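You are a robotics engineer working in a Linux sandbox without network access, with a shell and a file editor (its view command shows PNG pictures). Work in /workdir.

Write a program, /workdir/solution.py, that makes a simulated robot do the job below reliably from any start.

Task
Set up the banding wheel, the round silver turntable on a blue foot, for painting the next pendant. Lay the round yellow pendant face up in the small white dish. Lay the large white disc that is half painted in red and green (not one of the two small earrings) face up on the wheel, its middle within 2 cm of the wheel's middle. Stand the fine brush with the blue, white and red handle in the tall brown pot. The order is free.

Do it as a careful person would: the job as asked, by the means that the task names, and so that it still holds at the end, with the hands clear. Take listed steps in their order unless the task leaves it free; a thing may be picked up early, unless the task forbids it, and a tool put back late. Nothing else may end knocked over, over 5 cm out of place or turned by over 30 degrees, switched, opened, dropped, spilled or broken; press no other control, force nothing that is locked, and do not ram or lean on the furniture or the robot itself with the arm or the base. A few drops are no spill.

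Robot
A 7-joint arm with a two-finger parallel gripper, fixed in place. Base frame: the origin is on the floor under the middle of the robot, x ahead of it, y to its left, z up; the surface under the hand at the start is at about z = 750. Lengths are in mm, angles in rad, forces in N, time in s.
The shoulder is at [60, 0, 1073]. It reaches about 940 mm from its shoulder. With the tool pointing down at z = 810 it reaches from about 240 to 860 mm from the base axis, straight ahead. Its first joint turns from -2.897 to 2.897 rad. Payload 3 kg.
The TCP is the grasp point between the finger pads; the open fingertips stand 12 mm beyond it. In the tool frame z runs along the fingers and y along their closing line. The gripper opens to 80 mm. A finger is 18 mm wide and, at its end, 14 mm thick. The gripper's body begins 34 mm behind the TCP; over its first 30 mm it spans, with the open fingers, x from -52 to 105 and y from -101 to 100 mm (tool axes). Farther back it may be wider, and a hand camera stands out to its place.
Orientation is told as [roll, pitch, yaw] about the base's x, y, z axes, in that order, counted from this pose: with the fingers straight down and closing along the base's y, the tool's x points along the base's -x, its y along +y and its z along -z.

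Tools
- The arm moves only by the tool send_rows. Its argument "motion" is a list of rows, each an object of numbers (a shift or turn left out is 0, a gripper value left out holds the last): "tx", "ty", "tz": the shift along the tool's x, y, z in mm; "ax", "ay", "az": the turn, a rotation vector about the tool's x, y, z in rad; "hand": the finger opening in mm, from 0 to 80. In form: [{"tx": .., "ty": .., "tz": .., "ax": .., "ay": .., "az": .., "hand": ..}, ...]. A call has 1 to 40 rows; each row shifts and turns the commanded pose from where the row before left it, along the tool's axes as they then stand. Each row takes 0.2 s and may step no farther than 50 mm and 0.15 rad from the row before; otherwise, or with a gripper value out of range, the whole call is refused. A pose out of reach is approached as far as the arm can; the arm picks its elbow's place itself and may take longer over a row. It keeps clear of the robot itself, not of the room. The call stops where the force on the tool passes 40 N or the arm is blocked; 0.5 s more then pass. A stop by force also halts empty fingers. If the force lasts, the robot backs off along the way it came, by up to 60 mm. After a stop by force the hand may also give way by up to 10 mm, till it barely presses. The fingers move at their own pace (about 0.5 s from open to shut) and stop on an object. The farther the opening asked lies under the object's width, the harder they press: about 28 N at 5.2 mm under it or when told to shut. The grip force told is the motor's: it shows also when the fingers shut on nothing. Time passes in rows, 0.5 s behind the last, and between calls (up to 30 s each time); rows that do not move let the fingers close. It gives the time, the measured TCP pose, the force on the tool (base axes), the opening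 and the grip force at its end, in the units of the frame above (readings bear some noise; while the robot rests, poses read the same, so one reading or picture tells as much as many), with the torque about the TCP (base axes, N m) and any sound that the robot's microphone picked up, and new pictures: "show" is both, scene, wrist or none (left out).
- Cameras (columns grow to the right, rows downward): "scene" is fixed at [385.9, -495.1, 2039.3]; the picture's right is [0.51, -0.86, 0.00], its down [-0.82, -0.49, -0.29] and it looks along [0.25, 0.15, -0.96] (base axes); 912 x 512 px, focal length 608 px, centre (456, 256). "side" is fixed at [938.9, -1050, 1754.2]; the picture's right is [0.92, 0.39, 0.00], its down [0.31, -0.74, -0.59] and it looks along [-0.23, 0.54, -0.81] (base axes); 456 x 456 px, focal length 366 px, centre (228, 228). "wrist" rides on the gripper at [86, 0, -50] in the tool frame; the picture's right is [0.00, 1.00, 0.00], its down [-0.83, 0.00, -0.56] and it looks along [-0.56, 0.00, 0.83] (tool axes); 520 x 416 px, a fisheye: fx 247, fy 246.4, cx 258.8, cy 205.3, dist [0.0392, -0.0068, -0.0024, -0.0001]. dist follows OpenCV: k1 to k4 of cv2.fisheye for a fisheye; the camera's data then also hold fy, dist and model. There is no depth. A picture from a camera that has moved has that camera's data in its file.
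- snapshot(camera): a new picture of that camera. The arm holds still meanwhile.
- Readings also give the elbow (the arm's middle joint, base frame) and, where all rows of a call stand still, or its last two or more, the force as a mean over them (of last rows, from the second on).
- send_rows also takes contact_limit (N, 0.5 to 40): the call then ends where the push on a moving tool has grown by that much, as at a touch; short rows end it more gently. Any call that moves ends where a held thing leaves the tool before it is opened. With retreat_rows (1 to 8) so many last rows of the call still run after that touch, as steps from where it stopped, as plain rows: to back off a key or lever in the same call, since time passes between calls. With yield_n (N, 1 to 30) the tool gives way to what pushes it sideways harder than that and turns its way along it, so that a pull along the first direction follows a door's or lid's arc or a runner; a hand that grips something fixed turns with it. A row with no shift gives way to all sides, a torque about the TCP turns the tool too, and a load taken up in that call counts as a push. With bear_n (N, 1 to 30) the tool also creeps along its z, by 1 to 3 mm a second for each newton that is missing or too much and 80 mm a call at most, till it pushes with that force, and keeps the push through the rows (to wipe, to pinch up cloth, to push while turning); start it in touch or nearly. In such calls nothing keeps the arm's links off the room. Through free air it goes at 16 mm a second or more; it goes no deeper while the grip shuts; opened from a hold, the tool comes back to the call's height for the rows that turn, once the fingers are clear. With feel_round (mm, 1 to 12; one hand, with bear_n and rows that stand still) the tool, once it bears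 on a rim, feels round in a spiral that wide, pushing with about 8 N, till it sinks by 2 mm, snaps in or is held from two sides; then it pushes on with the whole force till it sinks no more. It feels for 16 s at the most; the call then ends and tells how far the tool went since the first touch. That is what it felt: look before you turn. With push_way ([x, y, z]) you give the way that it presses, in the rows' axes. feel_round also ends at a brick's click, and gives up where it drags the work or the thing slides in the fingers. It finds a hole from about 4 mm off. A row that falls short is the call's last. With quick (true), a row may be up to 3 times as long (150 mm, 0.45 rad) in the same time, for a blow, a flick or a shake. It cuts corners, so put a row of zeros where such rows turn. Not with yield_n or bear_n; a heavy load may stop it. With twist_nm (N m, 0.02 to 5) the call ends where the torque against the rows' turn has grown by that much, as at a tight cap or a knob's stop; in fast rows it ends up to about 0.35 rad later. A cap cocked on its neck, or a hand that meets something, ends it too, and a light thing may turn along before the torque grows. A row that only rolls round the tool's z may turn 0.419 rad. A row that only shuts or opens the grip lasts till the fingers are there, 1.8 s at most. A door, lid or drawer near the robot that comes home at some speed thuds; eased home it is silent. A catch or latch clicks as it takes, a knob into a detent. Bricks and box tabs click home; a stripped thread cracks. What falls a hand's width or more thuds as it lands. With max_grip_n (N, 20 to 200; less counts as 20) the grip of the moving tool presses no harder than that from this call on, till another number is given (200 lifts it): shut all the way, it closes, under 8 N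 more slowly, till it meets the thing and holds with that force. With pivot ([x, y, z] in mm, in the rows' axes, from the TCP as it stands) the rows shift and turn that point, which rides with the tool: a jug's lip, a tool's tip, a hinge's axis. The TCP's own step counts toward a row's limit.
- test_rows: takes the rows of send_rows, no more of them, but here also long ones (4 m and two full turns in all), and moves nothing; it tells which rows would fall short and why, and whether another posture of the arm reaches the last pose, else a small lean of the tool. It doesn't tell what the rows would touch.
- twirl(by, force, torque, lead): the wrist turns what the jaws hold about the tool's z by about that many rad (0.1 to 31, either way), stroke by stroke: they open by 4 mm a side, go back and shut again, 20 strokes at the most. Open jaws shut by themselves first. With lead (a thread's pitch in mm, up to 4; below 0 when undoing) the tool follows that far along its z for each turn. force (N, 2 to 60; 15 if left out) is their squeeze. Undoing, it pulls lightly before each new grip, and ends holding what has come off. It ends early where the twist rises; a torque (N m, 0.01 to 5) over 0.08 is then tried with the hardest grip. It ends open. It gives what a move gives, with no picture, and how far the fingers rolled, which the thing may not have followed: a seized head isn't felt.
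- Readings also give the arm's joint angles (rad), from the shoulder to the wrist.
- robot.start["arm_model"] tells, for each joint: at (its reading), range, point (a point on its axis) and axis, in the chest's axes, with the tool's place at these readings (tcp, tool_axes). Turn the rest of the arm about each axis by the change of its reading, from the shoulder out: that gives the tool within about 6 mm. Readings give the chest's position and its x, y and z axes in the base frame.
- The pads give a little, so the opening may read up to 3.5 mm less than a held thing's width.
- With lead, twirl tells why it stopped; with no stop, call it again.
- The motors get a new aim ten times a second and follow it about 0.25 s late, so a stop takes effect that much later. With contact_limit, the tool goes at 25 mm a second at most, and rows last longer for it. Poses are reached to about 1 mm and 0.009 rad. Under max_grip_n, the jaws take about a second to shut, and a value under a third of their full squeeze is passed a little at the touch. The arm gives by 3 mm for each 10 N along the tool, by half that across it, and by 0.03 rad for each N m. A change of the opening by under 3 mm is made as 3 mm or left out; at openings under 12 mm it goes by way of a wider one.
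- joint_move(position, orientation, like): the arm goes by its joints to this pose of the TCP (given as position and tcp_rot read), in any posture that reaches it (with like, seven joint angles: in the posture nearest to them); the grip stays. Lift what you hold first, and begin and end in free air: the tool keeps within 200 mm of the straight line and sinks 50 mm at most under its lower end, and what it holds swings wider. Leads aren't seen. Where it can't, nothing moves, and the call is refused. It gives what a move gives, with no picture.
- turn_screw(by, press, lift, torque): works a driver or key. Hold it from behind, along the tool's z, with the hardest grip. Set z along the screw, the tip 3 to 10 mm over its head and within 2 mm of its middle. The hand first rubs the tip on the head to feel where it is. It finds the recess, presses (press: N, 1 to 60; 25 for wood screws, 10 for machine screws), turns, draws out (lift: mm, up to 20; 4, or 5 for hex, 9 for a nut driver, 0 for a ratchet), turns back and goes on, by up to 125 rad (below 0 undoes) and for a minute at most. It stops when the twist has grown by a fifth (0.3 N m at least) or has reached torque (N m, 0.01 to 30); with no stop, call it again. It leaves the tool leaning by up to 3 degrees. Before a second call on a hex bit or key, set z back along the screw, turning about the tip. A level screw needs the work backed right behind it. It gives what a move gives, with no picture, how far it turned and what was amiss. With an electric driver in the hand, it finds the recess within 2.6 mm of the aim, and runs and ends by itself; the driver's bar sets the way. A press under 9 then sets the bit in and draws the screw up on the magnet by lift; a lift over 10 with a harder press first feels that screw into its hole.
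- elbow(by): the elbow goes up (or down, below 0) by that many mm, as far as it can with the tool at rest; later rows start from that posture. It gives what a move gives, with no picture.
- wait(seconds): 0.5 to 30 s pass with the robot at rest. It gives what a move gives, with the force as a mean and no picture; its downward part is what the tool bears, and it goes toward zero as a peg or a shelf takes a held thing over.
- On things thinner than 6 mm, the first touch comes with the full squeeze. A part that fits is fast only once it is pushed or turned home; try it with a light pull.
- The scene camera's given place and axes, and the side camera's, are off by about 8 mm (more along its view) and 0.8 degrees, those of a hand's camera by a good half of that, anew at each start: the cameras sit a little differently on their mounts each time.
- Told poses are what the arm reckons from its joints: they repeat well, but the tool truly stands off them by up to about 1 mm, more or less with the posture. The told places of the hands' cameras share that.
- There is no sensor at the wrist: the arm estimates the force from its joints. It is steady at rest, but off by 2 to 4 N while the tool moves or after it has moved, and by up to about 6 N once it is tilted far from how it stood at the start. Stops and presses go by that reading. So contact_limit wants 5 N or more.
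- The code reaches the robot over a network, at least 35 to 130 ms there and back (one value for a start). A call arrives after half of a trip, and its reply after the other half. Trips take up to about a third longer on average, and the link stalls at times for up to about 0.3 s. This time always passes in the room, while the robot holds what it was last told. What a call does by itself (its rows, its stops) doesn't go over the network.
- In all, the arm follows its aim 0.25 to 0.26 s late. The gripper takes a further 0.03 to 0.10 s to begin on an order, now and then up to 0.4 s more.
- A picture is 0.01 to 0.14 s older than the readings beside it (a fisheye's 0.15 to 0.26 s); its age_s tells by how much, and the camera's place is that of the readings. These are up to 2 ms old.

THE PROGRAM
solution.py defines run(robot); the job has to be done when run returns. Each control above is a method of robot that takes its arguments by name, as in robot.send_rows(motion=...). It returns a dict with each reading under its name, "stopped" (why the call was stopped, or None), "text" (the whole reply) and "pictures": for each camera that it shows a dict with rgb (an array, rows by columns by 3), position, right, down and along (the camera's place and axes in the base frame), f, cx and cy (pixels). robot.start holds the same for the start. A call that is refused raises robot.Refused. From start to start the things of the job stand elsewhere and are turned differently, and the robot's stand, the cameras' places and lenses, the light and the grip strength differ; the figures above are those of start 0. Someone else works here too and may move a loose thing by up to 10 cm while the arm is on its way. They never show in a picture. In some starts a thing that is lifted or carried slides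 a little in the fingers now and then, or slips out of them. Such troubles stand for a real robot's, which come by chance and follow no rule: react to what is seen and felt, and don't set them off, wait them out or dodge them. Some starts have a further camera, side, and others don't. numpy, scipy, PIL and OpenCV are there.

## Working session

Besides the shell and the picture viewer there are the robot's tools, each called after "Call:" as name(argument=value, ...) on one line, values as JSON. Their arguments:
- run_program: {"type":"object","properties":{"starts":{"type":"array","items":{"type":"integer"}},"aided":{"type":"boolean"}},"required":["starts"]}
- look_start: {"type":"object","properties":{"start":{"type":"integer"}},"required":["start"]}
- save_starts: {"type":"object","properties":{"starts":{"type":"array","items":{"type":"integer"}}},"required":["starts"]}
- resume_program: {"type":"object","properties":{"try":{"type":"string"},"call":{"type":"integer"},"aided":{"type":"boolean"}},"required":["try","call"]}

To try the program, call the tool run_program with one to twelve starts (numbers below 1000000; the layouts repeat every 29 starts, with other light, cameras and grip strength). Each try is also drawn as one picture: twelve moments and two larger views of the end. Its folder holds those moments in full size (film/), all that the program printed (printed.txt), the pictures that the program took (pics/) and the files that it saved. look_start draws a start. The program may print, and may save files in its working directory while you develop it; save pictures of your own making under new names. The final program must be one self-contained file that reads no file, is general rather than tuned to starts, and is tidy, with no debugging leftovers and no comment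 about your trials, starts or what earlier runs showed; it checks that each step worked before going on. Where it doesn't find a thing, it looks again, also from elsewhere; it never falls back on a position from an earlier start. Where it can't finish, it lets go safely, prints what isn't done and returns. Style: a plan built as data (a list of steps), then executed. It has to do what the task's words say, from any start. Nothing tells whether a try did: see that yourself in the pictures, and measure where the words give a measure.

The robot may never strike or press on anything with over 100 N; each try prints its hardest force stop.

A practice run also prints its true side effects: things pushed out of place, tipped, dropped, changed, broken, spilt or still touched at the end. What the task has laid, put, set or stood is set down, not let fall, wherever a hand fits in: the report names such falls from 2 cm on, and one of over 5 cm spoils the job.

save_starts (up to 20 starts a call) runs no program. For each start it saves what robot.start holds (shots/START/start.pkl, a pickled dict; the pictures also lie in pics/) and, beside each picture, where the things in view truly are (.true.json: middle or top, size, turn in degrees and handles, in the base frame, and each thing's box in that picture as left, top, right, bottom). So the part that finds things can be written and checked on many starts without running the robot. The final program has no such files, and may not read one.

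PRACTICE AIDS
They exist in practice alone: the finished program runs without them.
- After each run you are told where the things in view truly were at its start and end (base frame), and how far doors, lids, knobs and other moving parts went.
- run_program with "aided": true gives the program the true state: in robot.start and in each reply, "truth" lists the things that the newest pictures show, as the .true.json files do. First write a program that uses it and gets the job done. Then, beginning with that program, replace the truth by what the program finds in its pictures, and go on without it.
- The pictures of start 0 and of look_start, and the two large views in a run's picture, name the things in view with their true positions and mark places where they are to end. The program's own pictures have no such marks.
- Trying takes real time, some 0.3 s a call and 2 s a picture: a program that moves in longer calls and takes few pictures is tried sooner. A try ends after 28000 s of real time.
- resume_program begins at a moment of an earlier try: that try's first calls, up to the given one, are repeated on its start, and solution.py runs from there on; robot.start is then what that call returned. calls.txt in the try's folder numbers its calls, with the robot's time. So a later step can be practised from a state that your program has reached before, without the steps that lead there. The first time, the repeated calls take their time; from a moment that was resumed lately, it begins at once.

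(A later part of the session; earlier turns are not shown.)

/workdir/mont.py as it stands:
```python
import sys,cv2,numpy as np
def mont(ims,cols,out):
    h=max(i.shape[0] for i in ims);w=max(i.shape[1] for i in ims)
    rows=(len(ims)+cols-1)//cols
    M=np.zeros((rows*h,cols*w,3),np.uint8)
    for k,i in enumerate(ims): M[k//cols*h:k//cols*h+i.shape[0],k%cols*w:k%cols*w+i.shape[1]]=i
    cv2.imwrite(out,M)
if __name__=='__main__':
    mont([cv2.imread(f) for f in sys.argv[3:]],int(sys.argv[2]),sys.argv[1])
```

View /workdir/v/a.png

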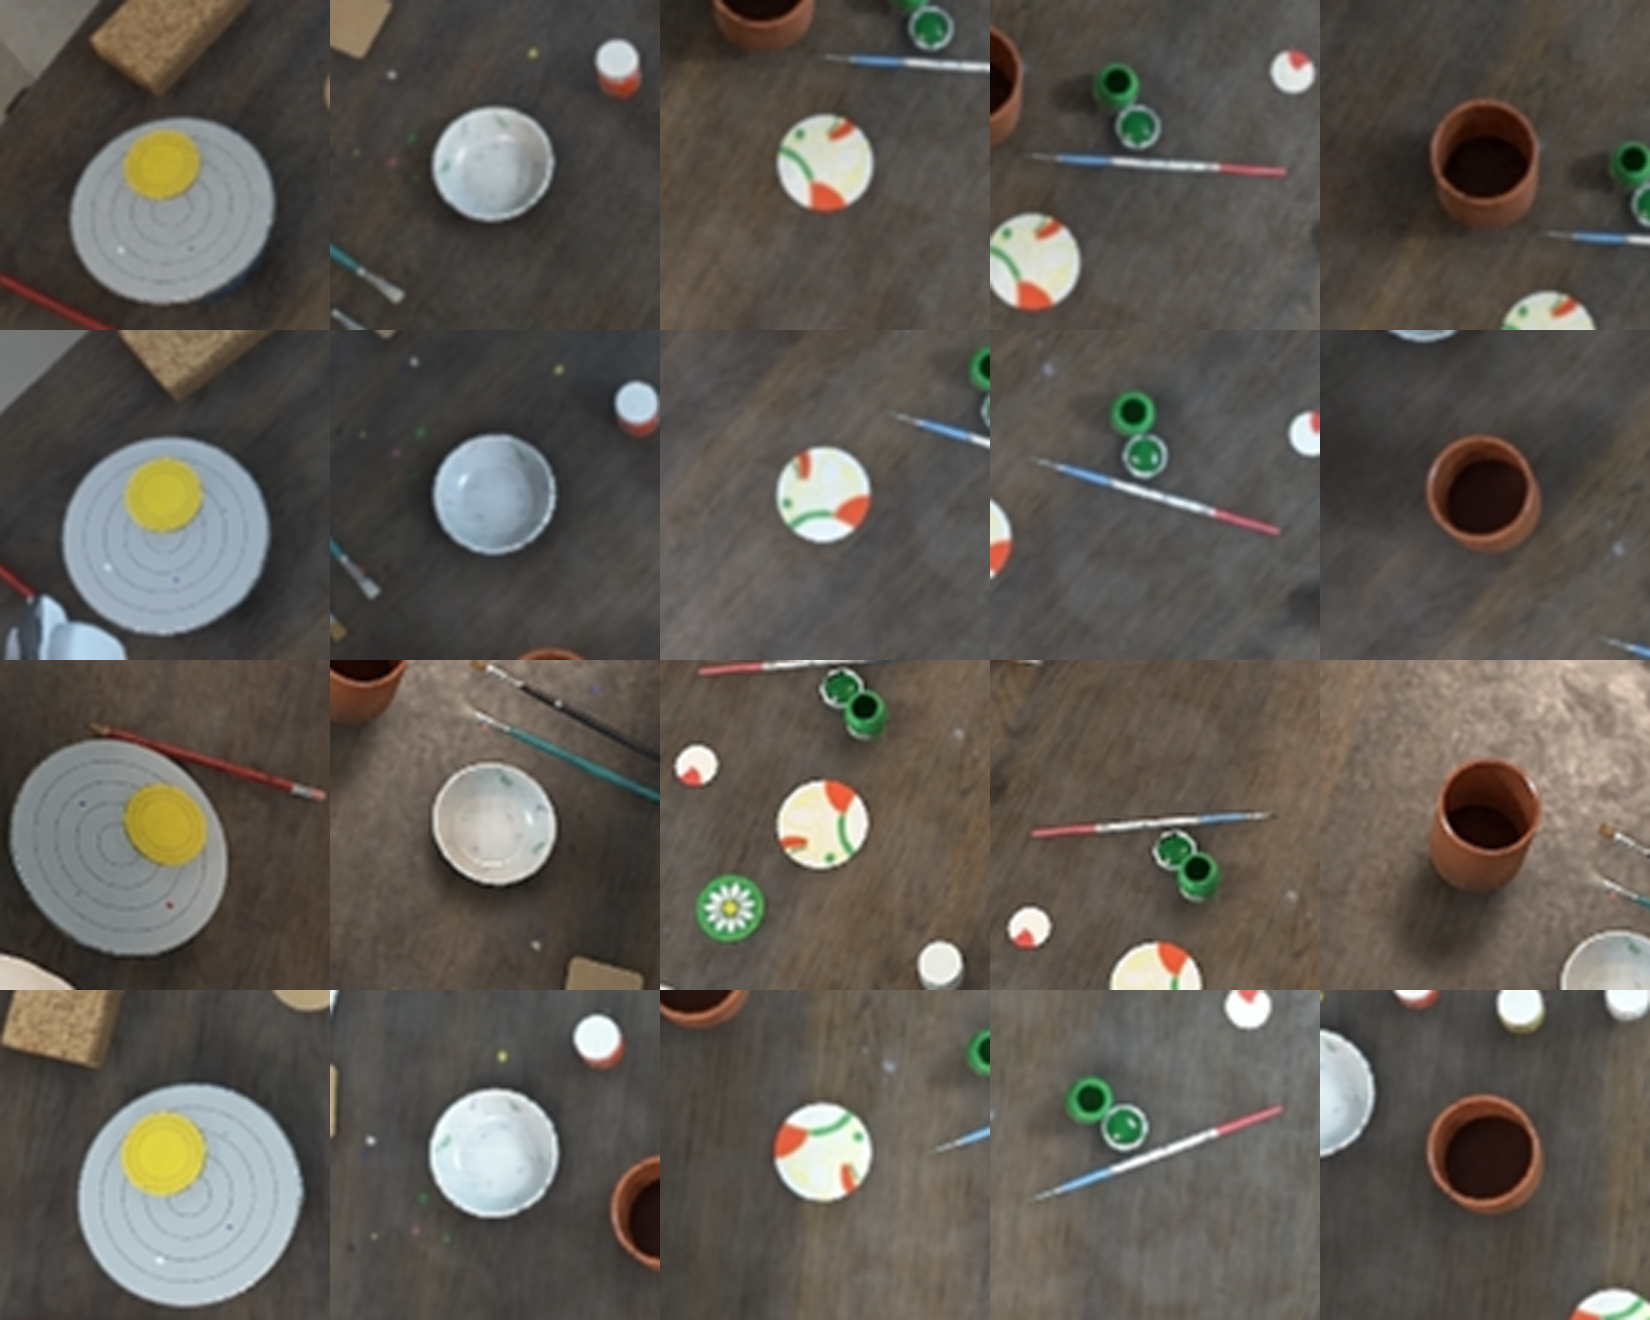

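```bash
cd /workdir; cat > lib0.py <<'E'
import numpy as np, pickle, math
from scipy.spatial.transform import Rotation as Rot
R0=np.diag([-1.,1.,-1.])
def pose_of(r): return np.array(r['position'],float), Rot.from_euler('xyz',r['tcp_rot']).as_matrix()@R0
def down(yaw,tilt=0,roll=0): return Rot.from_euler('z',yaw).as_matrix()@R0@Rot.from_euler('y',tilt).as_matrix()@Rot.from_euler('x',roll).as_matrix()
class A:
    def __init__(s,robot): s.r=robot; s.last=robot.start; s.log=[]; s.truth={}; s.note(robot.start)
    def note(s,r):
        s.last=r
        t=r.get('truth')
        if t:
            for x in (t['things'] if isinstance(t,dict) and 'things' in t else t): 
                if isinstance(x,dict): s.truth[x['name']]=x
        if r.get('pictures'): s.log.append(r)
        return r
    def rows(s,p,R,step=40,astep=0.12,hand=None):
        p0,Ra=pose_of(s.last); p=np.array(p,float)
        rv=Rot.from_matrix(Ra.T@R).as_rotvec()
        n=max(1,int(np.ceil(max(np.linalg.norm(p-p0)/step,np.linalg.norm(rv)/astep))))
        out=[];Rc=Ra
        for i in range(n):
            d=Rc.T@(p-p0)/n; a=rv/n
            row=dict(tx=d[0],ty=d[1],tz=d[2],ax=a[0],ay=a[1],az=a[2]); row={k:float(v) for k,v in row.items()}
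            if hand is not None: row['hand']=hand
            out.append(row); Rc=Rc@Rot.from_rotvec(a).as_matrix()
        return out
    def go(s,p,R,step=40,astep=0.12,hand=None,**kw):
        r=s.note(s.r.send_rows(motion=s.rows(p,R,step,astep,hand),**kw))
        q,Q=pose_of(r)
        print('go',np.round(p,1),'err',np.round(q-p,1),np.round(Rot.from_matrix(R.T@Q).as_rotvec(),4),r['stopped'],'F',r['ft_force'],'w',r['width'],r['gripper_force'],'t',r['t'])
        return r
    def hand(s,w,n=1,**kw):
        r=s.note(s.r.send_rows(motion=[{'hand':w}]*n,**kw)); print('hand',w,r['position'],r['stopped'],'F',r['ft_force'],'w',r['width'],r['gripper_force']); return r
    def snap(s,c):
        r=s.r.snapshot(camera=c); s.log.append(r); return r
    def save(s): pickle.dump(s.log,open('log.pkl','wb'))
E
cat lib0.py > solution.py; cat >> solution.py <<'E'
def run(robot):
    a=A(robot)
    print(type(robot.start['truth']), str(robot.start['truth'])[:300])
    r=a.snap('wrist'); print(r.keys()); print(r['text'])
    R=down(0)
    a.go([532,-430,950],R,show='wrist'); print(a.last['text'])
    a.go([532,-430,850],R,show='wrist')
    a.go([532,-430,790],R,show='wrist')
    a.snap('side')
    a.go([532,-430,950],R)
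    a.go([650,-440,900],down(-1.1),show='wrist')
    a.go([608,-334,950],R,show='wrist')
    a.go([701,-107,950],R)
    a.go([701,-107,850],R,show='wrist')
    a.go([701,-107,810],R,show='wrist')
    a.go([630,210,950],R,show='wrist')
    a.go([655,236,860],R,show='wrist')
    a.go([480,0,860],R,hand=0,show='wrist')
    a.go([480,0,775],R,show='both')
    a.snap('side')
    a.go([480,0,755],R,step=2,contact_limit=5); print(a.last['text'])
    a.note(robot.wait(seconds=0.5)); print(a.last['text'])
    a.go([480,0,775],R,hand=80)
    a.go([480,0,755],R,step=1,contact_limit=5); print(a.last['text'])
    a.note(robot.wait(seconds=0.5)); print(a.last['text'])
    a.go([480,0,850],R,hand=56)
    a.snap('wrist')
    a.go([700,-600,1100],down(0,1.2),hand=80,show='both')
    a.snap('side')
    a.save()
E
```

```text
(no output)
```

Call:
run_program(starts=[0], aided=true)

```text
start 0: the program ran to its end; ended at 37 s after 25 calls; force stops 0; side effects: none; picture: runs/003_start0/film.png
truly, at the start (base frame, mm): yellow pendant middle [655.0, 236.0, 805.0], turned 12.0 degrees; mixing dish middle [701.0, -107.0, 763.0], turned 32.0 degrees; half-painted pendant middle [532.0, -430.0, 751.0], turned 31.0 degrees; banding wheel top top [630.0, 210.0, 804.0], turned -90.0 degrees; fine paint brush middle [636.0, -470.0, 753.0], turned 117.0 degrees; brush pot middle [608.0, -334.0, 797.0], turned 69.0 degrees; bangle stand middle [1022.0, -740.0, 865.0], turned -90.0 degrees
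truly, at the end (base frame, mm): yellow pendant middle [655.0, 236.0, 805.0], turned 12.0 degrees; mixing dish middle [701.0, -107.0, 763.0], turned 32.0 degrees; half-painted pendant middle [559.0, -518.0, 751.0], turned 35.0 degrees; banding wheel top top [630.0, 210.0, 804.0], turned -90.0 degrees; fine paint brush middle [636.0, -470.0, 753.0], turned 117.0 degrees; brush pot middle [608.0, -334.0, 797.0], turned 69.0 degrees; bangle stand middle [1022.0, -740.0, 865.0], turned -90.0 degrees; green paint jar middle [668.0, -420.0, 768.0], turned -98.0 degrees; green paint jar lid middle [652.0, -447.0, 755.0], turned -90.0 degrees; white paint jar lid middle [822.0, -295.0, 785.0], turned -98.0 degrees; yellow paint jar lid middle [805.0, -222.0, 785.0], turned -68.0 degrees; white paint jar middle [822.0, -295.0, 768.0], turned -98.0 degrees; red and white earring middle [747.0, -524.0, 751.0], turned 122.0 degrees; yellow paint jar middle [805.0, -222.0, 768.0], turned -68.0 degrees; blue paint jar lid middle [675.0, -625.0, 785.0], turned -80.0 degrees; daisy pendant middle [835.0, -455.0, 751.0], turned -115.0 degrees
truly, parts that move: banding wheel turns from 0 (shut) to 360 (open) degrees: 0 at the start, 0 to 0 on the way, 0 at the end
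[-1.3, 0.5, 0.1] w 0.0 17.9 t 25.8
t: 25.8
position: [479.9, 0.1, 762.8]
tcp_rot: [0.0, 0.0, 0.002]
ft_force: [-1.3, 0.5, 0.1]
wrist_torque: [0.1, -0.13, 0.29]
width: 0.0
gripper_force: 17.9
joint angles: [0.171, 0.38, -0.113, 2.609, 0.264, 0.161, -0.197]
elbow: [252.0, 24.1, 1336.0]
joints allow a turn about the tool's z of: [2.967, -4.538]
chest position: [-0.0, -0.0, 1073.0]
chest axes: [[1.0, 0.0, 0.0], [0.0, 1.0, 0.0], [0.0, 0.0, 1.0]]
stopped in row 8: the force on the tool changed by as much as was asked; the commanded pose now lies on the row's line, as far along as the tool got
t: 26.9
position: [479.9, 0.1, 762.8]
tcp_rot: [0.0, 0.0, 0.002]
ft_force: [-1.1, 0.4, -0.2]
mean force: [-1.15, 0.41, -0.19]
wrist_torque: [0.1, -0.13, 0.28]
width: 0.0
gripper_force: 17.6
joint angles: [0.171, 0.38, -0.113, 2.609, 0.264, 0.161, -0.197]
elbow: [252.0, 24.1, 1336.0]
chest position: [-0.0, -0.0, 1073.0]
chest axes: [[1.0, 0.0, 0.0], [0.0, 1.0, 0.0], [0.0, 0.0, 1.0]]
go [480   0 775] err [-0.5  0.2 -0.2] [-0.     0.002  0.007] None F [-1.0, 0.3, -0.3] w 79.4 0.2 t 27.8
go [480   0 755] err [ 0.1 -0.3  8. ] [0.    0.002 0.   ] stopped in row 15: the force on the tool changed by as much as was asked; the commanded pose now lies on the row's line, as far along as the tool got F [-2.4, -0.2, 1.9] w 79.4 0.0 t 31.4
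t: 31.4
position: [480.1, -0.3, 763.0]
tcp_rot: [0.0, 0.002, 0.0]
ft_force: [-2.4, -0.2, 1.9]
wrist_torque: [0.01, -0.08, 0.24]
width: 79.4
gripper_force: 0.0
joint angles: [0.171, 0.379, -0.115, 2.608, 0.262, 0.164, -0.195]
elbow: [251.9, 23.1, 1336.0]
joints allow a turn about the tool's z of: [2.967, -4.538]
chest position: [-0.0, -0.0, 1073.0]
chest axes: [[1.0, 0.0, 0.0], [0.0, 1.0, 0.0], [0.0, 0.0, 1.0]]
stopped in row 15: the force on the tool changed by as much as was asked; the commanded pose now lies on the row's line, as far along as the tool got
t: 32.5
position: [480.2, -0.2, 762.9]
tcp_rot: [0.0, 0.002, 0.0]
ft_force: [-2.3, -0.4, 1.6]
mean force: [-2.48, -0.32, 1.85]
wrist_torque: [0.05, -0.05, 0.25]
width: 79.4
gripper_force: 0.0
joint angles: [0.169, 0.38, -0.113, 2.608, 0.264, 0.162, -0.195]
elbow: [251.9, 23.1, 1336.0]
chest position: [-0.0, -0.0, 1073.0]
chest axes: [[1.0, 0.0, 0.0], [0.0, 1.0, 0.0], [0.0, 0.0, 1.0]]
go [480   0 850] err [-0.5 -0.1  0.2] [ 0.    -0.005  0.   ] None F [-1.4, -1.1, -0.7] w 56.5 0.0 t 33.7
go [ 700 -600 1100] err [ -88.6  237.7 -101. ] [-0.0013 -0.477  -0.0019] None F [1.2, -0.6, 0.1] w 80.0 0.1 t 37.0
```

```bash
cd /workdir; ls runs/003_start0 runs/003_start0/*/; grep -E '^(go|hand|dict|<)' runs/003_start0/printed.txt | cut -c1-220; cat runs/003_start0/calls.txt | cut -c1-150 | head -8; python3 mont.py v/a.png 3 $(ls runs/003_start0/pics/*wrist.png | sed -n 2,13p)
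```

```text
runs/003_start0:
calls.txt
film
film.png
log.pkl
pics
printed.txt
solution.py

runs/003_start0/film/:
00_0s.png
01_6s.png
02_6s.png
03_12s.png
04_18s.png
05_18s.png
06_23s.png
07_23s.png
08_31s.png
09_37s.png
10_37s.png
11_37s.png

runs/003_start0/pics/:
000_scene.json
000_scene.png
000_side.json
000_side.png
000_wrist.json
000_wrist.png
001_wrist.json
001_wrist.png
002_wrist.json
002_wrist.png
003_wrist.json
003_wrist.png
004_wrist.json
004_wrist.png
005_side.json
005_side.png
008_wrist.json
008_wrist.png
009_wrist.json
009_wrist.png
012_wrist.json
012_wrist.png
013_wrist.json
013_wrist.png
014_wrist.json
014_wrist.png
016_wrist.json
016_wrist.png
017_wrist.json
017_wrist.png
018_scene.json
018_scene.png
018_wrist.json
018_wrist.png
019_side.json
019_side.png
027_wrist.json
027_wrist.png
028_scene.json
028_scene.png
028_wrist.json
028_wrist.png
029_side.json
029_side.png
<class 'list'> [{'name': 'yellow pendant', 'centre': [655.0, 236.0, 805.0], 'size': [56.0, 56.0, 3.0], 'yaw': 12.0, 'tilt': 0, 'foot_top_z': [804.0, 807.0]}, {'name': 'mixing dish', 'centre': [701.0, -107.0, 763.0], 'siz
dict_keys(['stopped', 'text', 'taken', 'truth', 'pictures'])
go [ 532 -430  950] err [-0.8  0.7 -0.7] [ 0.     0.002 -0.002] None F [-1.3, -0.4, 0.6] w 80.0 0.0 t 2.3
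go [ 532 -430  850] err [ 0.9 -0.5  1.3] [ 0.002 -0.002  0.   ] None F [0.8, -1.0, -0.3] w 80.0 0.1 t 3.5
go [ 532 -430  790] err [-0.2 -0.2 -0.6] [ 0.002 -0.002  0.   ] None F [0.6, -0.2, 0.4] w 80.0 0.1 t 4.5
go [ 532 -430  950] err [ 0.3 -0.3 -0.1] [-0.005 -0.     0.002] None F [-0.5, -0.9, -1.3] w 80.0 0.0 t 6.3
go [ 650 -440  900] err [ 0.3  0.4 -0.1] [ 0.004 -0.003  0.003] None F [0.8, -1.5, 0.6] w 80.0 0.1 t 8.9
go [ 608 -334  950] err [-0.1 -1.5  0.3] [-0.004 -0.004 -0.005] None F [0.3, -1.4, 0.6] w 80.0 0.2 t 11.7
go [ 701 -107  950] err [-0.4  0.  -1.6] [0.002 0.005 0.003] None F [-1.2, -2.1, 1.3] w 80.0 0.0 t 13.7
go [ 701 -107  850] err [ 0.9 -0.1  0.8] [ 0.002 -0.005  0.002] None F [1.3, -0.6, -1.3] w 80.0 0.1 t 14.9
go [ 701 -107  810] err [-0.5  0.1 -0.1] [-0.003  0.004 -0.006] None F [-0.9, -1.2, -0.5] w 80.0 0.1 t 15.9
go [630 210 950] err [ 0.6  0.3 -0.3] [ 0.002 -0.004  0.002] None F [0.7, -2.1, 0.9] w 80.0 0.1 t 18.3
go [655 236 860] err [-0.5  0.5 -0.4] [ 0.002  0.002 -0.   ] None F [-0.8, -1.0, 0.0] w 80.0 0.1 t 19.6
go [480   0 860] err [-0.4 -0.5 -0.3] [ 0.     0.    -0.002] None F [-2.4, 0.3, 1.8] w 0.0 17.7 t 22.0
go [480   0 775] err [0.4 0.8 0.4] [ 0.     0.    -0.002] None F [0.8, 0.8, 0.0] w 0.0 17.6 t 23.4
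go [480   0 755] err [-0.1  0.1  7.8] [ 0.     0.    -0.002] stopped in row 8: the force on the tool changed by as much as was asked; the commanded pose now lies on the row's line, as far along as the tool got F [-1.3, 0
go [480   0 775] err [-0.5  0.2 -0.2] [-0.     0.002  0.007] None F [-1.0, 0.3, -0.3] w 79.4 0.2 t 27.8
go [480   0 755] err [ 0.1 -0.3  8. ] [0.    0.002 0.   ] stopped in row 15: the force on the tool changed by as much as was asked; the commanded pose now lies on the row's line, as far along as the tool got F [-2.4, -0.
go [480   0 850] err [-0.5 -0.1  0.2] [ 0.    -0.005  0.   ] None F [-1.4, -1.1, -0.7] w 56.5 0.0 t 33.7
go [ 700 -600 1100] err [ -88.6  237.7 -101. ] [-0.0013 -0.477  -0.0019] None F [1.2, -0.6, 0.1] w 80.0 0.1 t 37.0
1 0.1 s snapshot
2 2.3 s send_rows
3 3.5 s send_rows
4 4.5 s send_rows
5 4.6 s snapshot
6 6.3 s send_rows
7 8.9 s send_rows
8 11.7 s send_rows
```

View /workdir/v/a.png

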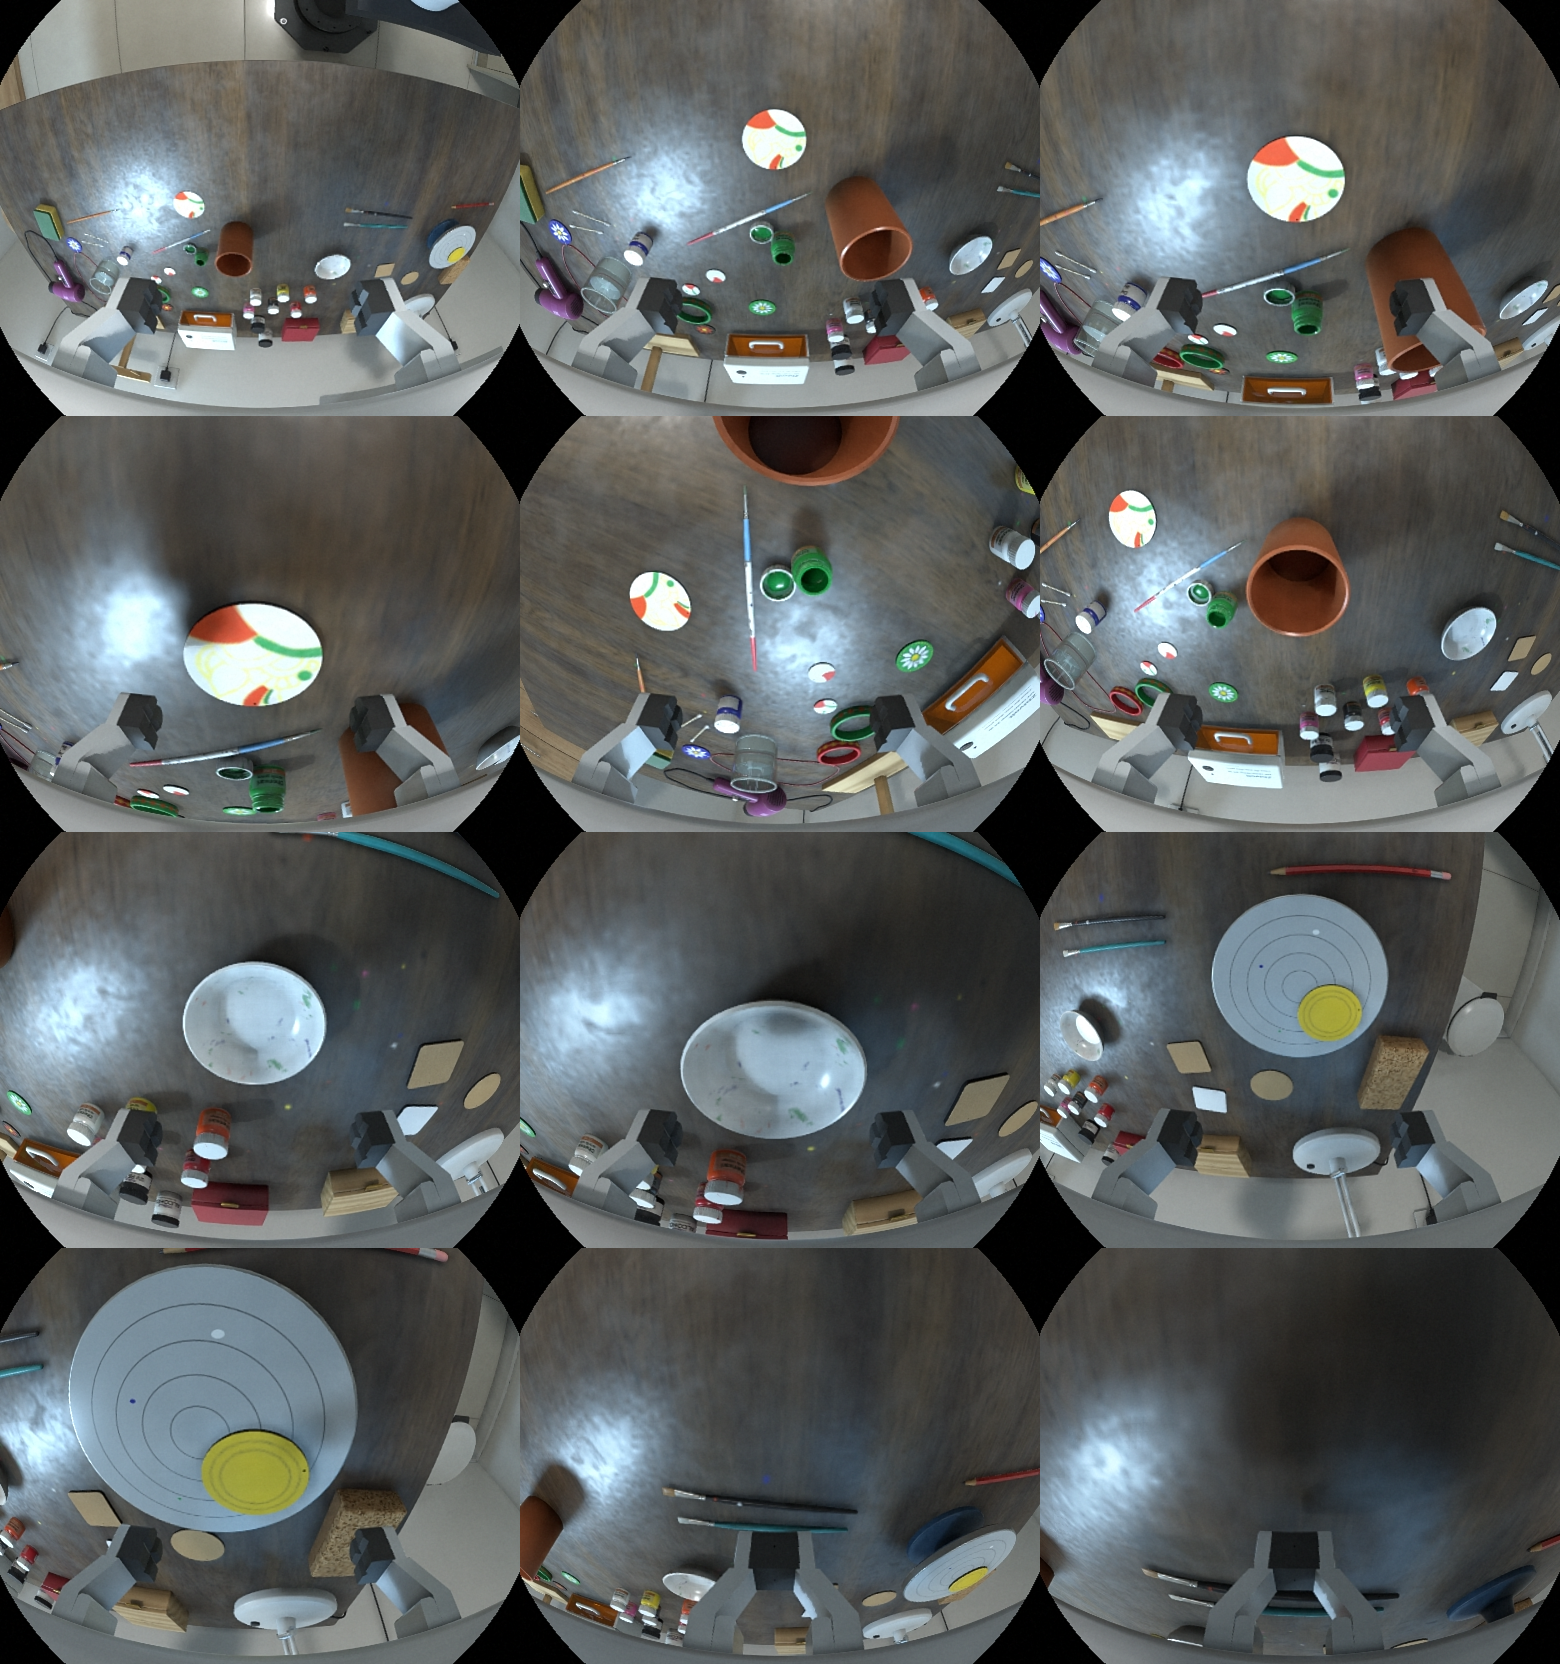

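```bash
cd /workdir; python3 -c "
import cv2,json,numpy as np
from mont import mont
P='runs/003_start0/pics/'
ims=[]
def crop(f,c,s,k): return cv2.resize(cv2.getRectSubPix(cv2.imread(P+f),(s,s),c),None,fx=k,fy=k,interpolation=cv2.INTER_CUBIC)
ims=[crop('005_side.png',(180,170),200,3),crop('019_side.png',(270,100),200,3),crop('029_side.png',(170,130),200,3),crop('028_scene.png',(380,330),300,2),crop('027_wrist.png',(260,320),300,2),crop('018_scene.png',(200,280),300,2)]
mont(ims,3,'v/a.png')
"
```

```text
(no output)
```

View /workdir/v/a.png

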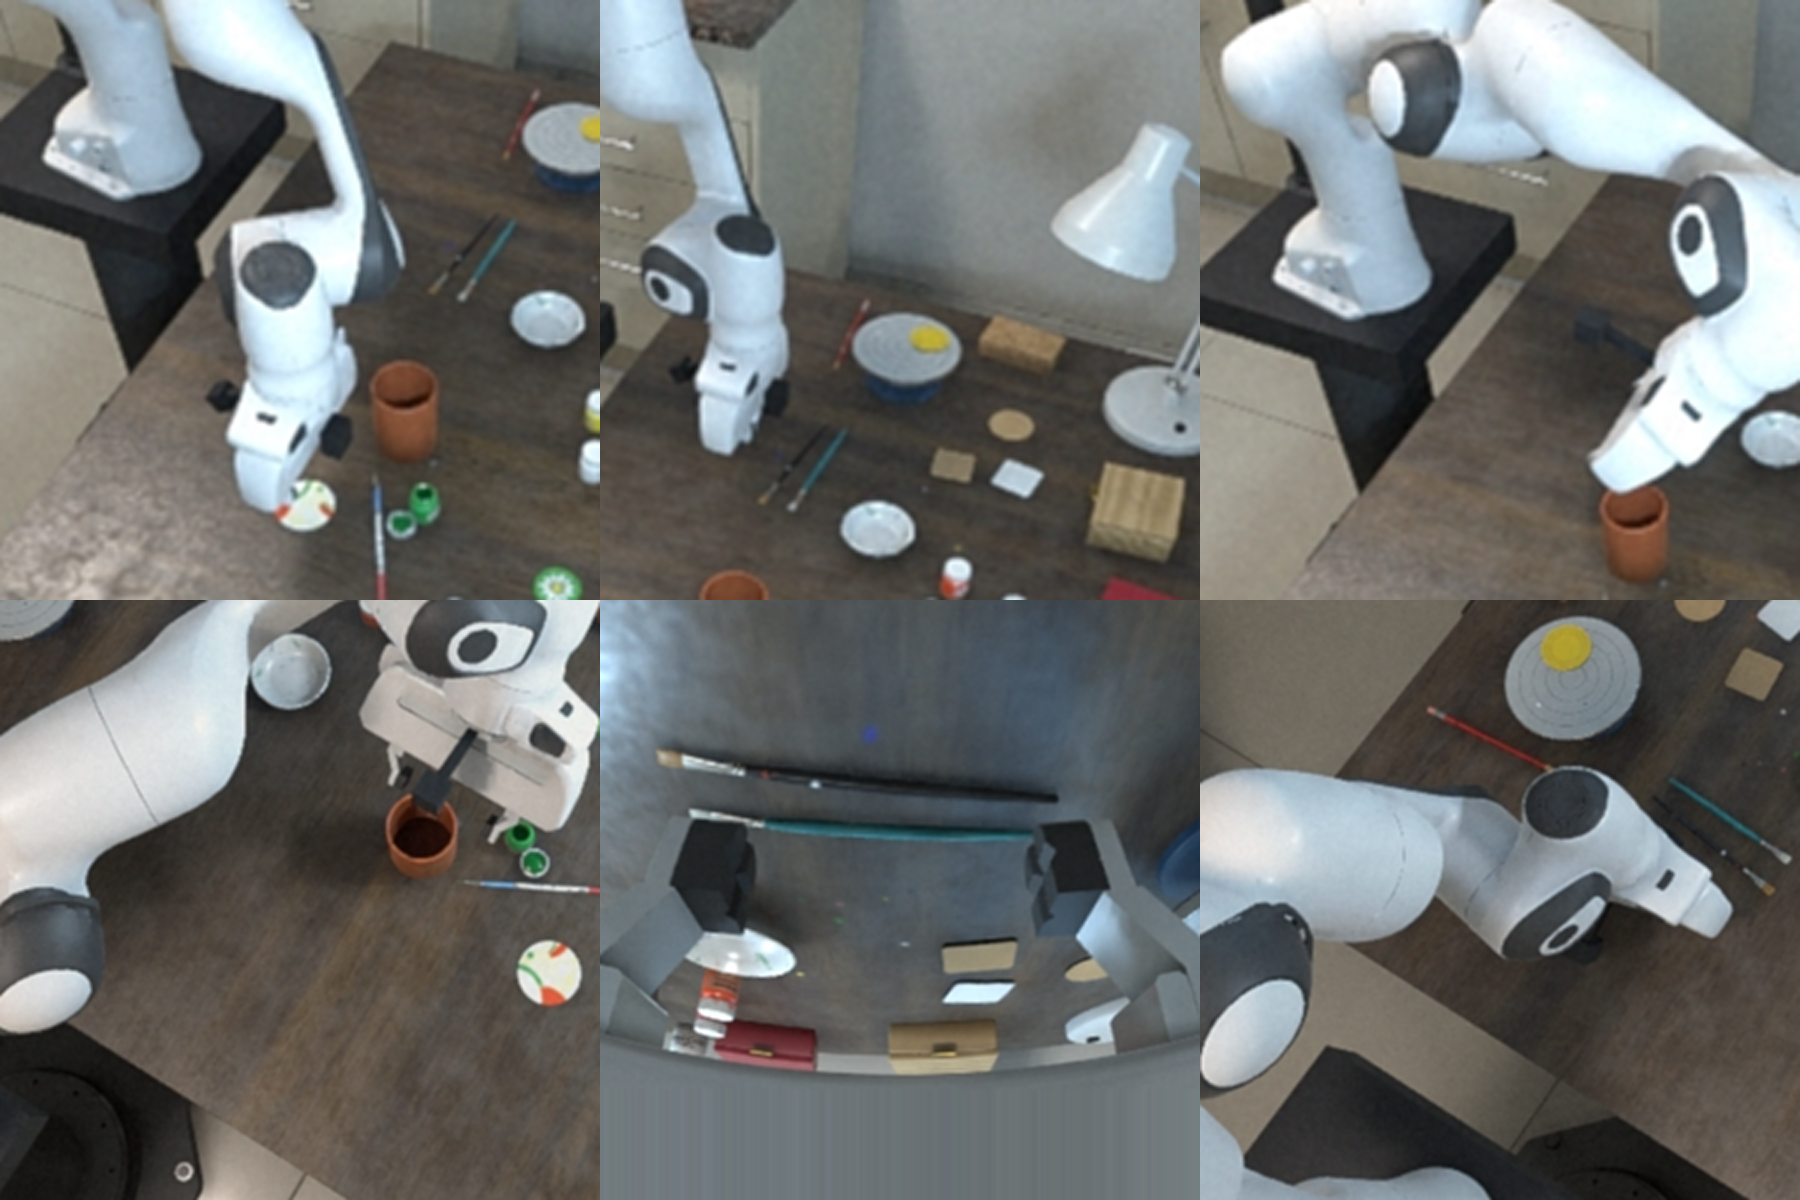

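```bash
cd /workdir; cat > geo.py <<'E'
import numpy as np,cv2,pickle,json
def project(cam,P):
    P=np.asarray(P,float); d=P-np.asarray(cam['position'])
    x,y,z=d@np.asarray(cam['right']),d@np.asarray(cam['down']),d@np.asarray(cam['along'])
    if cam.get('model')=='fisheye':
        r=np.hypot(x,y)+1e-9; th=np.arctan2(r,z); k=cam['dist']; t2=th*th
        td=th*(1+t2*(k[0]+t2*(k[1]+t2*(k[2]+t2*k[3]))))
        return np.stack([cam['cx']+cam['f']*td*x/r,cam['cy']+cam['fy']*td*y/r],-1)
    return np.stack([cam['cx']+cam['f']*x/z,cam['cy']+cam['f']*y/z],-1)
def ray(cam,uv):
    uv=np.asarray(uv,float); x=(uv[...,0]-cam['cx'])/cam['f']; y=(uv[...,1]-cam['cy'])/cam.get('fy',cam['f'])
    if cam.get('model')=='fisheye':
        td=np.hypot(x,y)+1e-9; th=td.copy(); k=cam['dist']
        for _ in range(10):
            t2=th*th; th=td/(1+t2*(k[0]+t2*(k[1]+t2*(k[2]+t2*k[3]))))
        x,y,z=np.sin(th)*x/td,np.sin(th)*y/td,np.cos(th)
    else: z=np.ones_like(x)
    d=x[...,None]*np.asarray(cam['right'])+y[...,None]*np.asarray(cam['down'])+z[...,None]*np.asarray(cam['along'])
    return d/np.linalg.norm(d,axis=-1,keepdims=True)
def load(s):
    d=pickle.load(open(f'shots/{s}/start.pkl','rb')); T={}
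    for c in d['pictures']:
        for t in json.load(open(f'shots/{s}/pics/000_{c}.true.json'))['things']: T[t['name']]=t
    return d,T
def frame(T):
    w=T['banding wheel top']; a=np.radians(w['yaw']+90); R=np.array([[np.cos(a),-np.sin(a)],[np.sin(a),np.cos(a)]])
    o=np.array(w['top'][:2])-R@[630,210]
    return R,o
E
python3 -c "
from geo import *
d,T=load(2);R,o=frame(T)
X,Y=np.meshgrid(np.arange(1120,250,-1.),np.arange(420,-1000,-1.),indexing='ij')
P=np.stack([X,Y],-1)@R.T+o
uv=project(d['pictures']['scene'],np.dstack([P,np.full(X.shape,750)])).astype('f4')
im=cv2.remap(d['pictures']['scene']['rgb'][...,::-1],uv[...,0],uv[...,1],1)
px=lambda p:(int(420-p[1]),int(1120-p[0]))
for s in range(29):
    d,T=load(s);R,o=frame(T);f=lambda n:R.T@(np.array(T[n]['centre'][:2])-o)
    for n,c,r in(('brush pot',(0,0,255),36),('mixing dish',(255,255,0),44),('half-painted pendant',(0,255,0),33),('yellow pendant',(0,255,255),28)):
        cv2.circle(im,px(f(n)),r,c,1); cv2.putText(im,str(s),px(f(n)),0,.4,c,1)
    u=np.array([np.cos(np.radians(117)),np.sin(np.radians(117))]);v=np.array([-u[1],u[0]]);b=f('fine paint brush')
    print(s,'pot in brush frame',np.round([(f('brush pot')-b)@u,(f('brush pot')-b)@v]),'pot-disc',round(np.linalg.norm(f('brush pot')-f('half-painted pendant'))),'pot-dish',round(np.linalg.norm(f('brush pot')-f('mixing dish'))),'yel off',round(np.linalg.norm(f('yellow pendant')-[630,210])),'robot',np.round(R.T@(-o)))
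cv2.imwrite('v/a.png',im)
# lamp
"
```

```text
0 pot in brush frame [134. -37.] pot-disc 122 pot-dish 245 yel off 36 robot [0. 0.]
1 pot in brush frame [308. -24.] pot-disc 149 pot-dish 200 yel off 25 robot [-100.   50.]
2 pot in brush frame [197. -72.] pot-disc 159 pot-dish 170 yel off 29 robot [-50. -50.]
3 pot in brush frame [183.  15.] pot-disc 202 pot-dish 197 yel off 44 robot [-50.  -0.]
4 pot in brush frame [271. -62.] pot-disc 290 pot-dish 187 yel off 20 robot [-50.  -0.]
5 pot in brush frame [123. -85.] pot-disc 191 pot-dish 232 yel off 21 robot [-50. -50.]
6 pot in brush frame [274. -61.] pot-disc 120 pot-dish 140 yel off 29 robot [  0. -50.]
7 pot in brush frame [  90. -116.] pot-disc 188 pot-dish 138 yel off 34 robot [-50. -50.]
8 pot in brush frame [ 282. -207.] pot-disc 361 pot-dish 127 yel off 26 robot [0. 0.]
9 pot in brush frame [ 200. -166.] pot-disc 164 pot-dish 173 yel off 40 robot [ 0. 50.]
10 pot in brush frame [234. -38.] pot-disc 223 pot-dish 207 yel off 44 robot [-50.  -0.]
11 pot in brush frame [162.  44.] pot-disc 117 pot-dish 173 yel off 30 robot [0. 0.]
12 pot in brush frame [294. -75.] pot-disc 149 pot-dish 171 yel off 24 robot [-100.   -0.]
13 pot in brush frame [ 221. -196.] pot-disc 297 pot-dish 170 yel off 33 robot [-50. -50.]
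14 pot in brush frame [281. -81.] pot-disc 330 pot-dish 134 yel off 21 robot [-50.  -0.]
15 pot in brush frame [155. -35.] pot-disc 134 pot-dish 288 yel off 19 robot [-100.   50.]
16 pot in brush frame [239.   6.] pot-disc 191 pot-dish 305 yel off 33 robot [-50.   0.]
17 pot in brush frame [275. -88.] pot-disc 284 pot-dish 152 yel off 36 robot [-50.  49.]
18 pot in brush frame [ 178. -112.] pot-disc 136 pot-dish 152 yel off 36 robot [-100.   50.]
19 pot in brush frame [185.  19.] pot-disc 239 pot-dish 398 yel off 36 robot [-50.  49.]
20 pot in brush frame [ 127. -153.] pot-disc 117 pot-dish 141 yel off 39 robot [-50.  -0.]
21 pot in brush frame [ 128. -137.] pot-disc 176 pot-dish 110 yel off 33 robot [-50.  -0.]
22 pot in brush frame [ 198. -185.] pot-disc 299 pot-dish 157 yel off 35 robot [0. 0.]
23 pot in brush frame [245. -72.] pot-disc 319 pot-dish 126 yel off 42 robot [0. 0.]
24 pot in brush frame [ 200. -170.] pot-disc 149 pot-dish 132 yel off 32 robot [-100.   50.]
25 pot in brush frame [ 141. -131.] pot-disc 142 pot-dish 153 yel off 43 robot [-50.  -0.]
26 pot in brush frame [  87. -141.] pot-disc 113 pot-dish 143 yel off 20 robot [-100.    0.]
27 pot in brush frame [204.  36.] pot-disc 181 pot-dish 275 yel off 36 robot [-50.  -0.]
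28 pot in brush frame [310. -79.] pot-disc 112 pot-dish 156 yel off 35 robot [  0. -50.]
```

View /workdir/v/a.png

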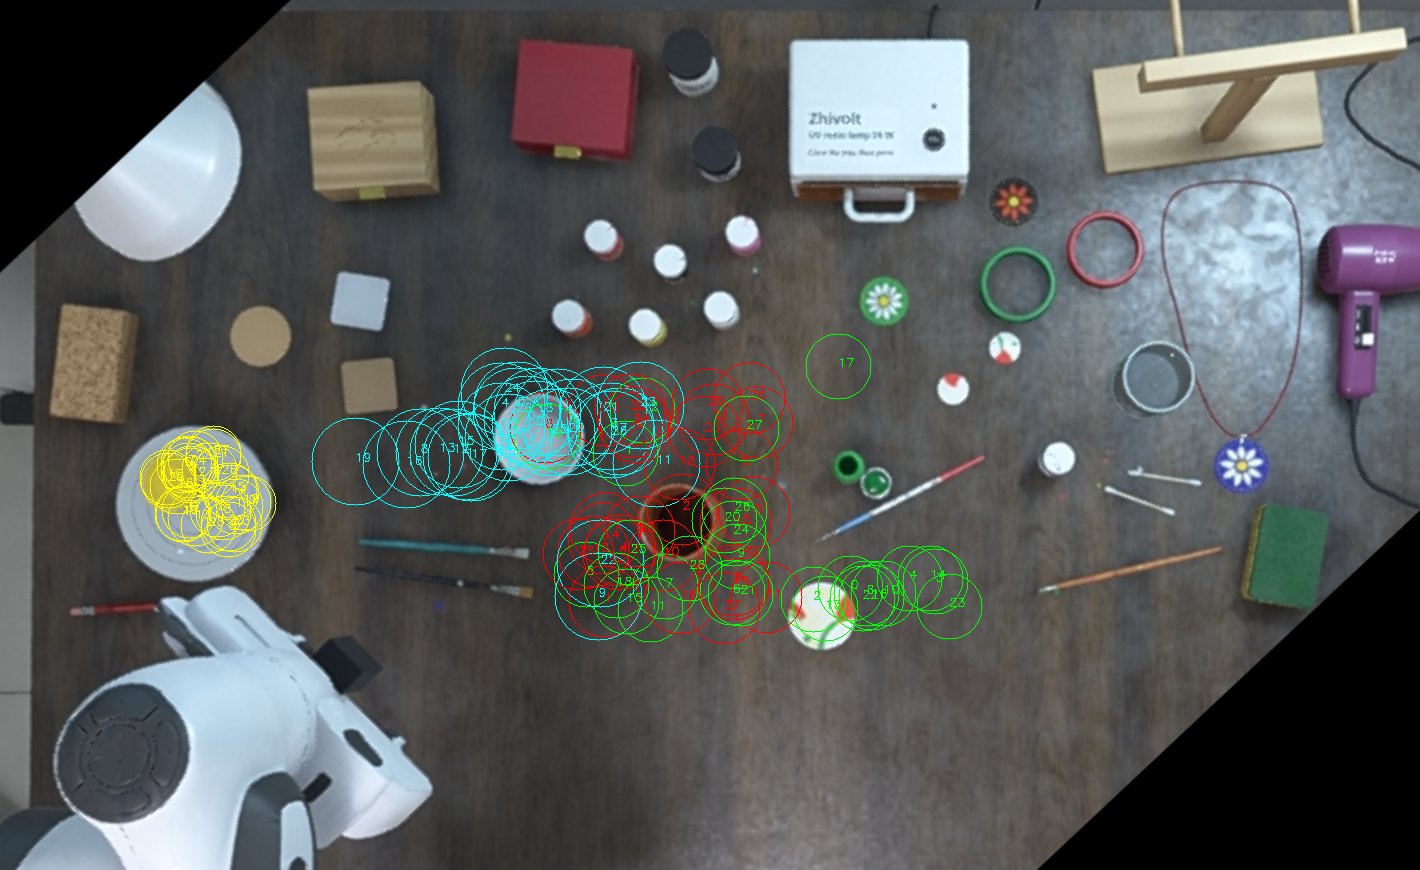

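```bash
cd /workdir; cat lib0.py > solution.py; cat >> solution.py <<'E'
def run(robot):
    a=A(robot)
    R=down(0.8)
    y=np.array(a.truth['yellow pendant']['centre']); w=np.array(a.truth['banding wheel top']['top'])
    yaw=np.arctan2(*(y-w)[1::-1]); yaw=(yaw+np.pi/2)%np.pi-np.pi/2; R=down(yaw)
    a.go([y[0],y[1],950],R,show='wrist')
    r=robot.test_rows(motion=a.rows([y[0],y[1],850],R,step=1000,astep=10)); print(r.keys(),r['text'])
    r=robot.test_rows(motion=a.rows([y[0]+500,y[1],850],R,step=200,astep=10)); print(r)
    y=np.array(a.truth['yellow pendant']['centre'])
    a.go([y[0],y[1],825],R,hand=72,show='wrist')
    a.go([y[0],y[1],810],R,step=1.5,contact_limit=5)
    a.hand(0,max_grip_n=25,show='wrist')
    a.go([y[0],y[1],850],R,step=15,show='wrist'); print(a.truth['yellow pendant'])
    d=np.array(a.truth['mixing dish']['centre'])
    a.go([d[0],d[1],850],R,step=30,show='wrist'); print(a.truth['yellow pendant'])
    d=np.array(a.truth['mixing dish']['centre'])
    a.go([d[0],d[1],797],R,step=20,show='wrist'); print(a.truth['yellow pendant'])
    a.go([d[0],d[1],770],R,step=1.5,contact_limit=5,show='wrist'); print(a.truth['yellow pendant'],a.truth['mixing dish'])
    a.hand(62,show='wrist'); print(a.truth['yellow pendant'],a.truth['mixing dish'])
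    a.go([d[0],d[1],900],R,step=20,show='wrist'); print(a.truth['yellow pendant'],a.truth['mixing dish'])
    h=np.array(a.truth['half-painted pendant']['centre']); R=down(-0.6)
    a.go([h[0],h[1],920],R,hand=80,show='wrist')
    h=np.array(a.truth['half-painted pendant']['centre'])
    a.go([h[0],h[1],920],R,hand=80,show='wrist')
    h=np.array(a.truth['half-painted pendant']['centre'])
    a.go([h[0],h[1],772],R,hand=80,show='wrist')
    a.go([h[0],h[1],755],R,step=1.5,contact_limit=5)
    a.hand(0,max_grip_n=25,show='wrist')
    a.go([h[0],h[1],840],R,step=15,show='wrist'); print(a.truth['half-painted pendant'])
    a.go([460,-300,840],R,step=30)
    a.go([w[0],w[1],840],R,step=30,show='wrist'); print(a.truth['half-painted pendant'])
    a.go([w[0],w[1],823],R,step=10)
    a.go([w[0],w[1],810],R,step=1.5,contact_limit=5,show='wrist'); print(a.truth['half-painted pendant'])
    a.hand(76)
    a.go([w[0],w[1],900],R,step=20,show='wrist'); print(a.truth['half-painted pendant'])
    a.save()
E
```

```text
(no output)
```

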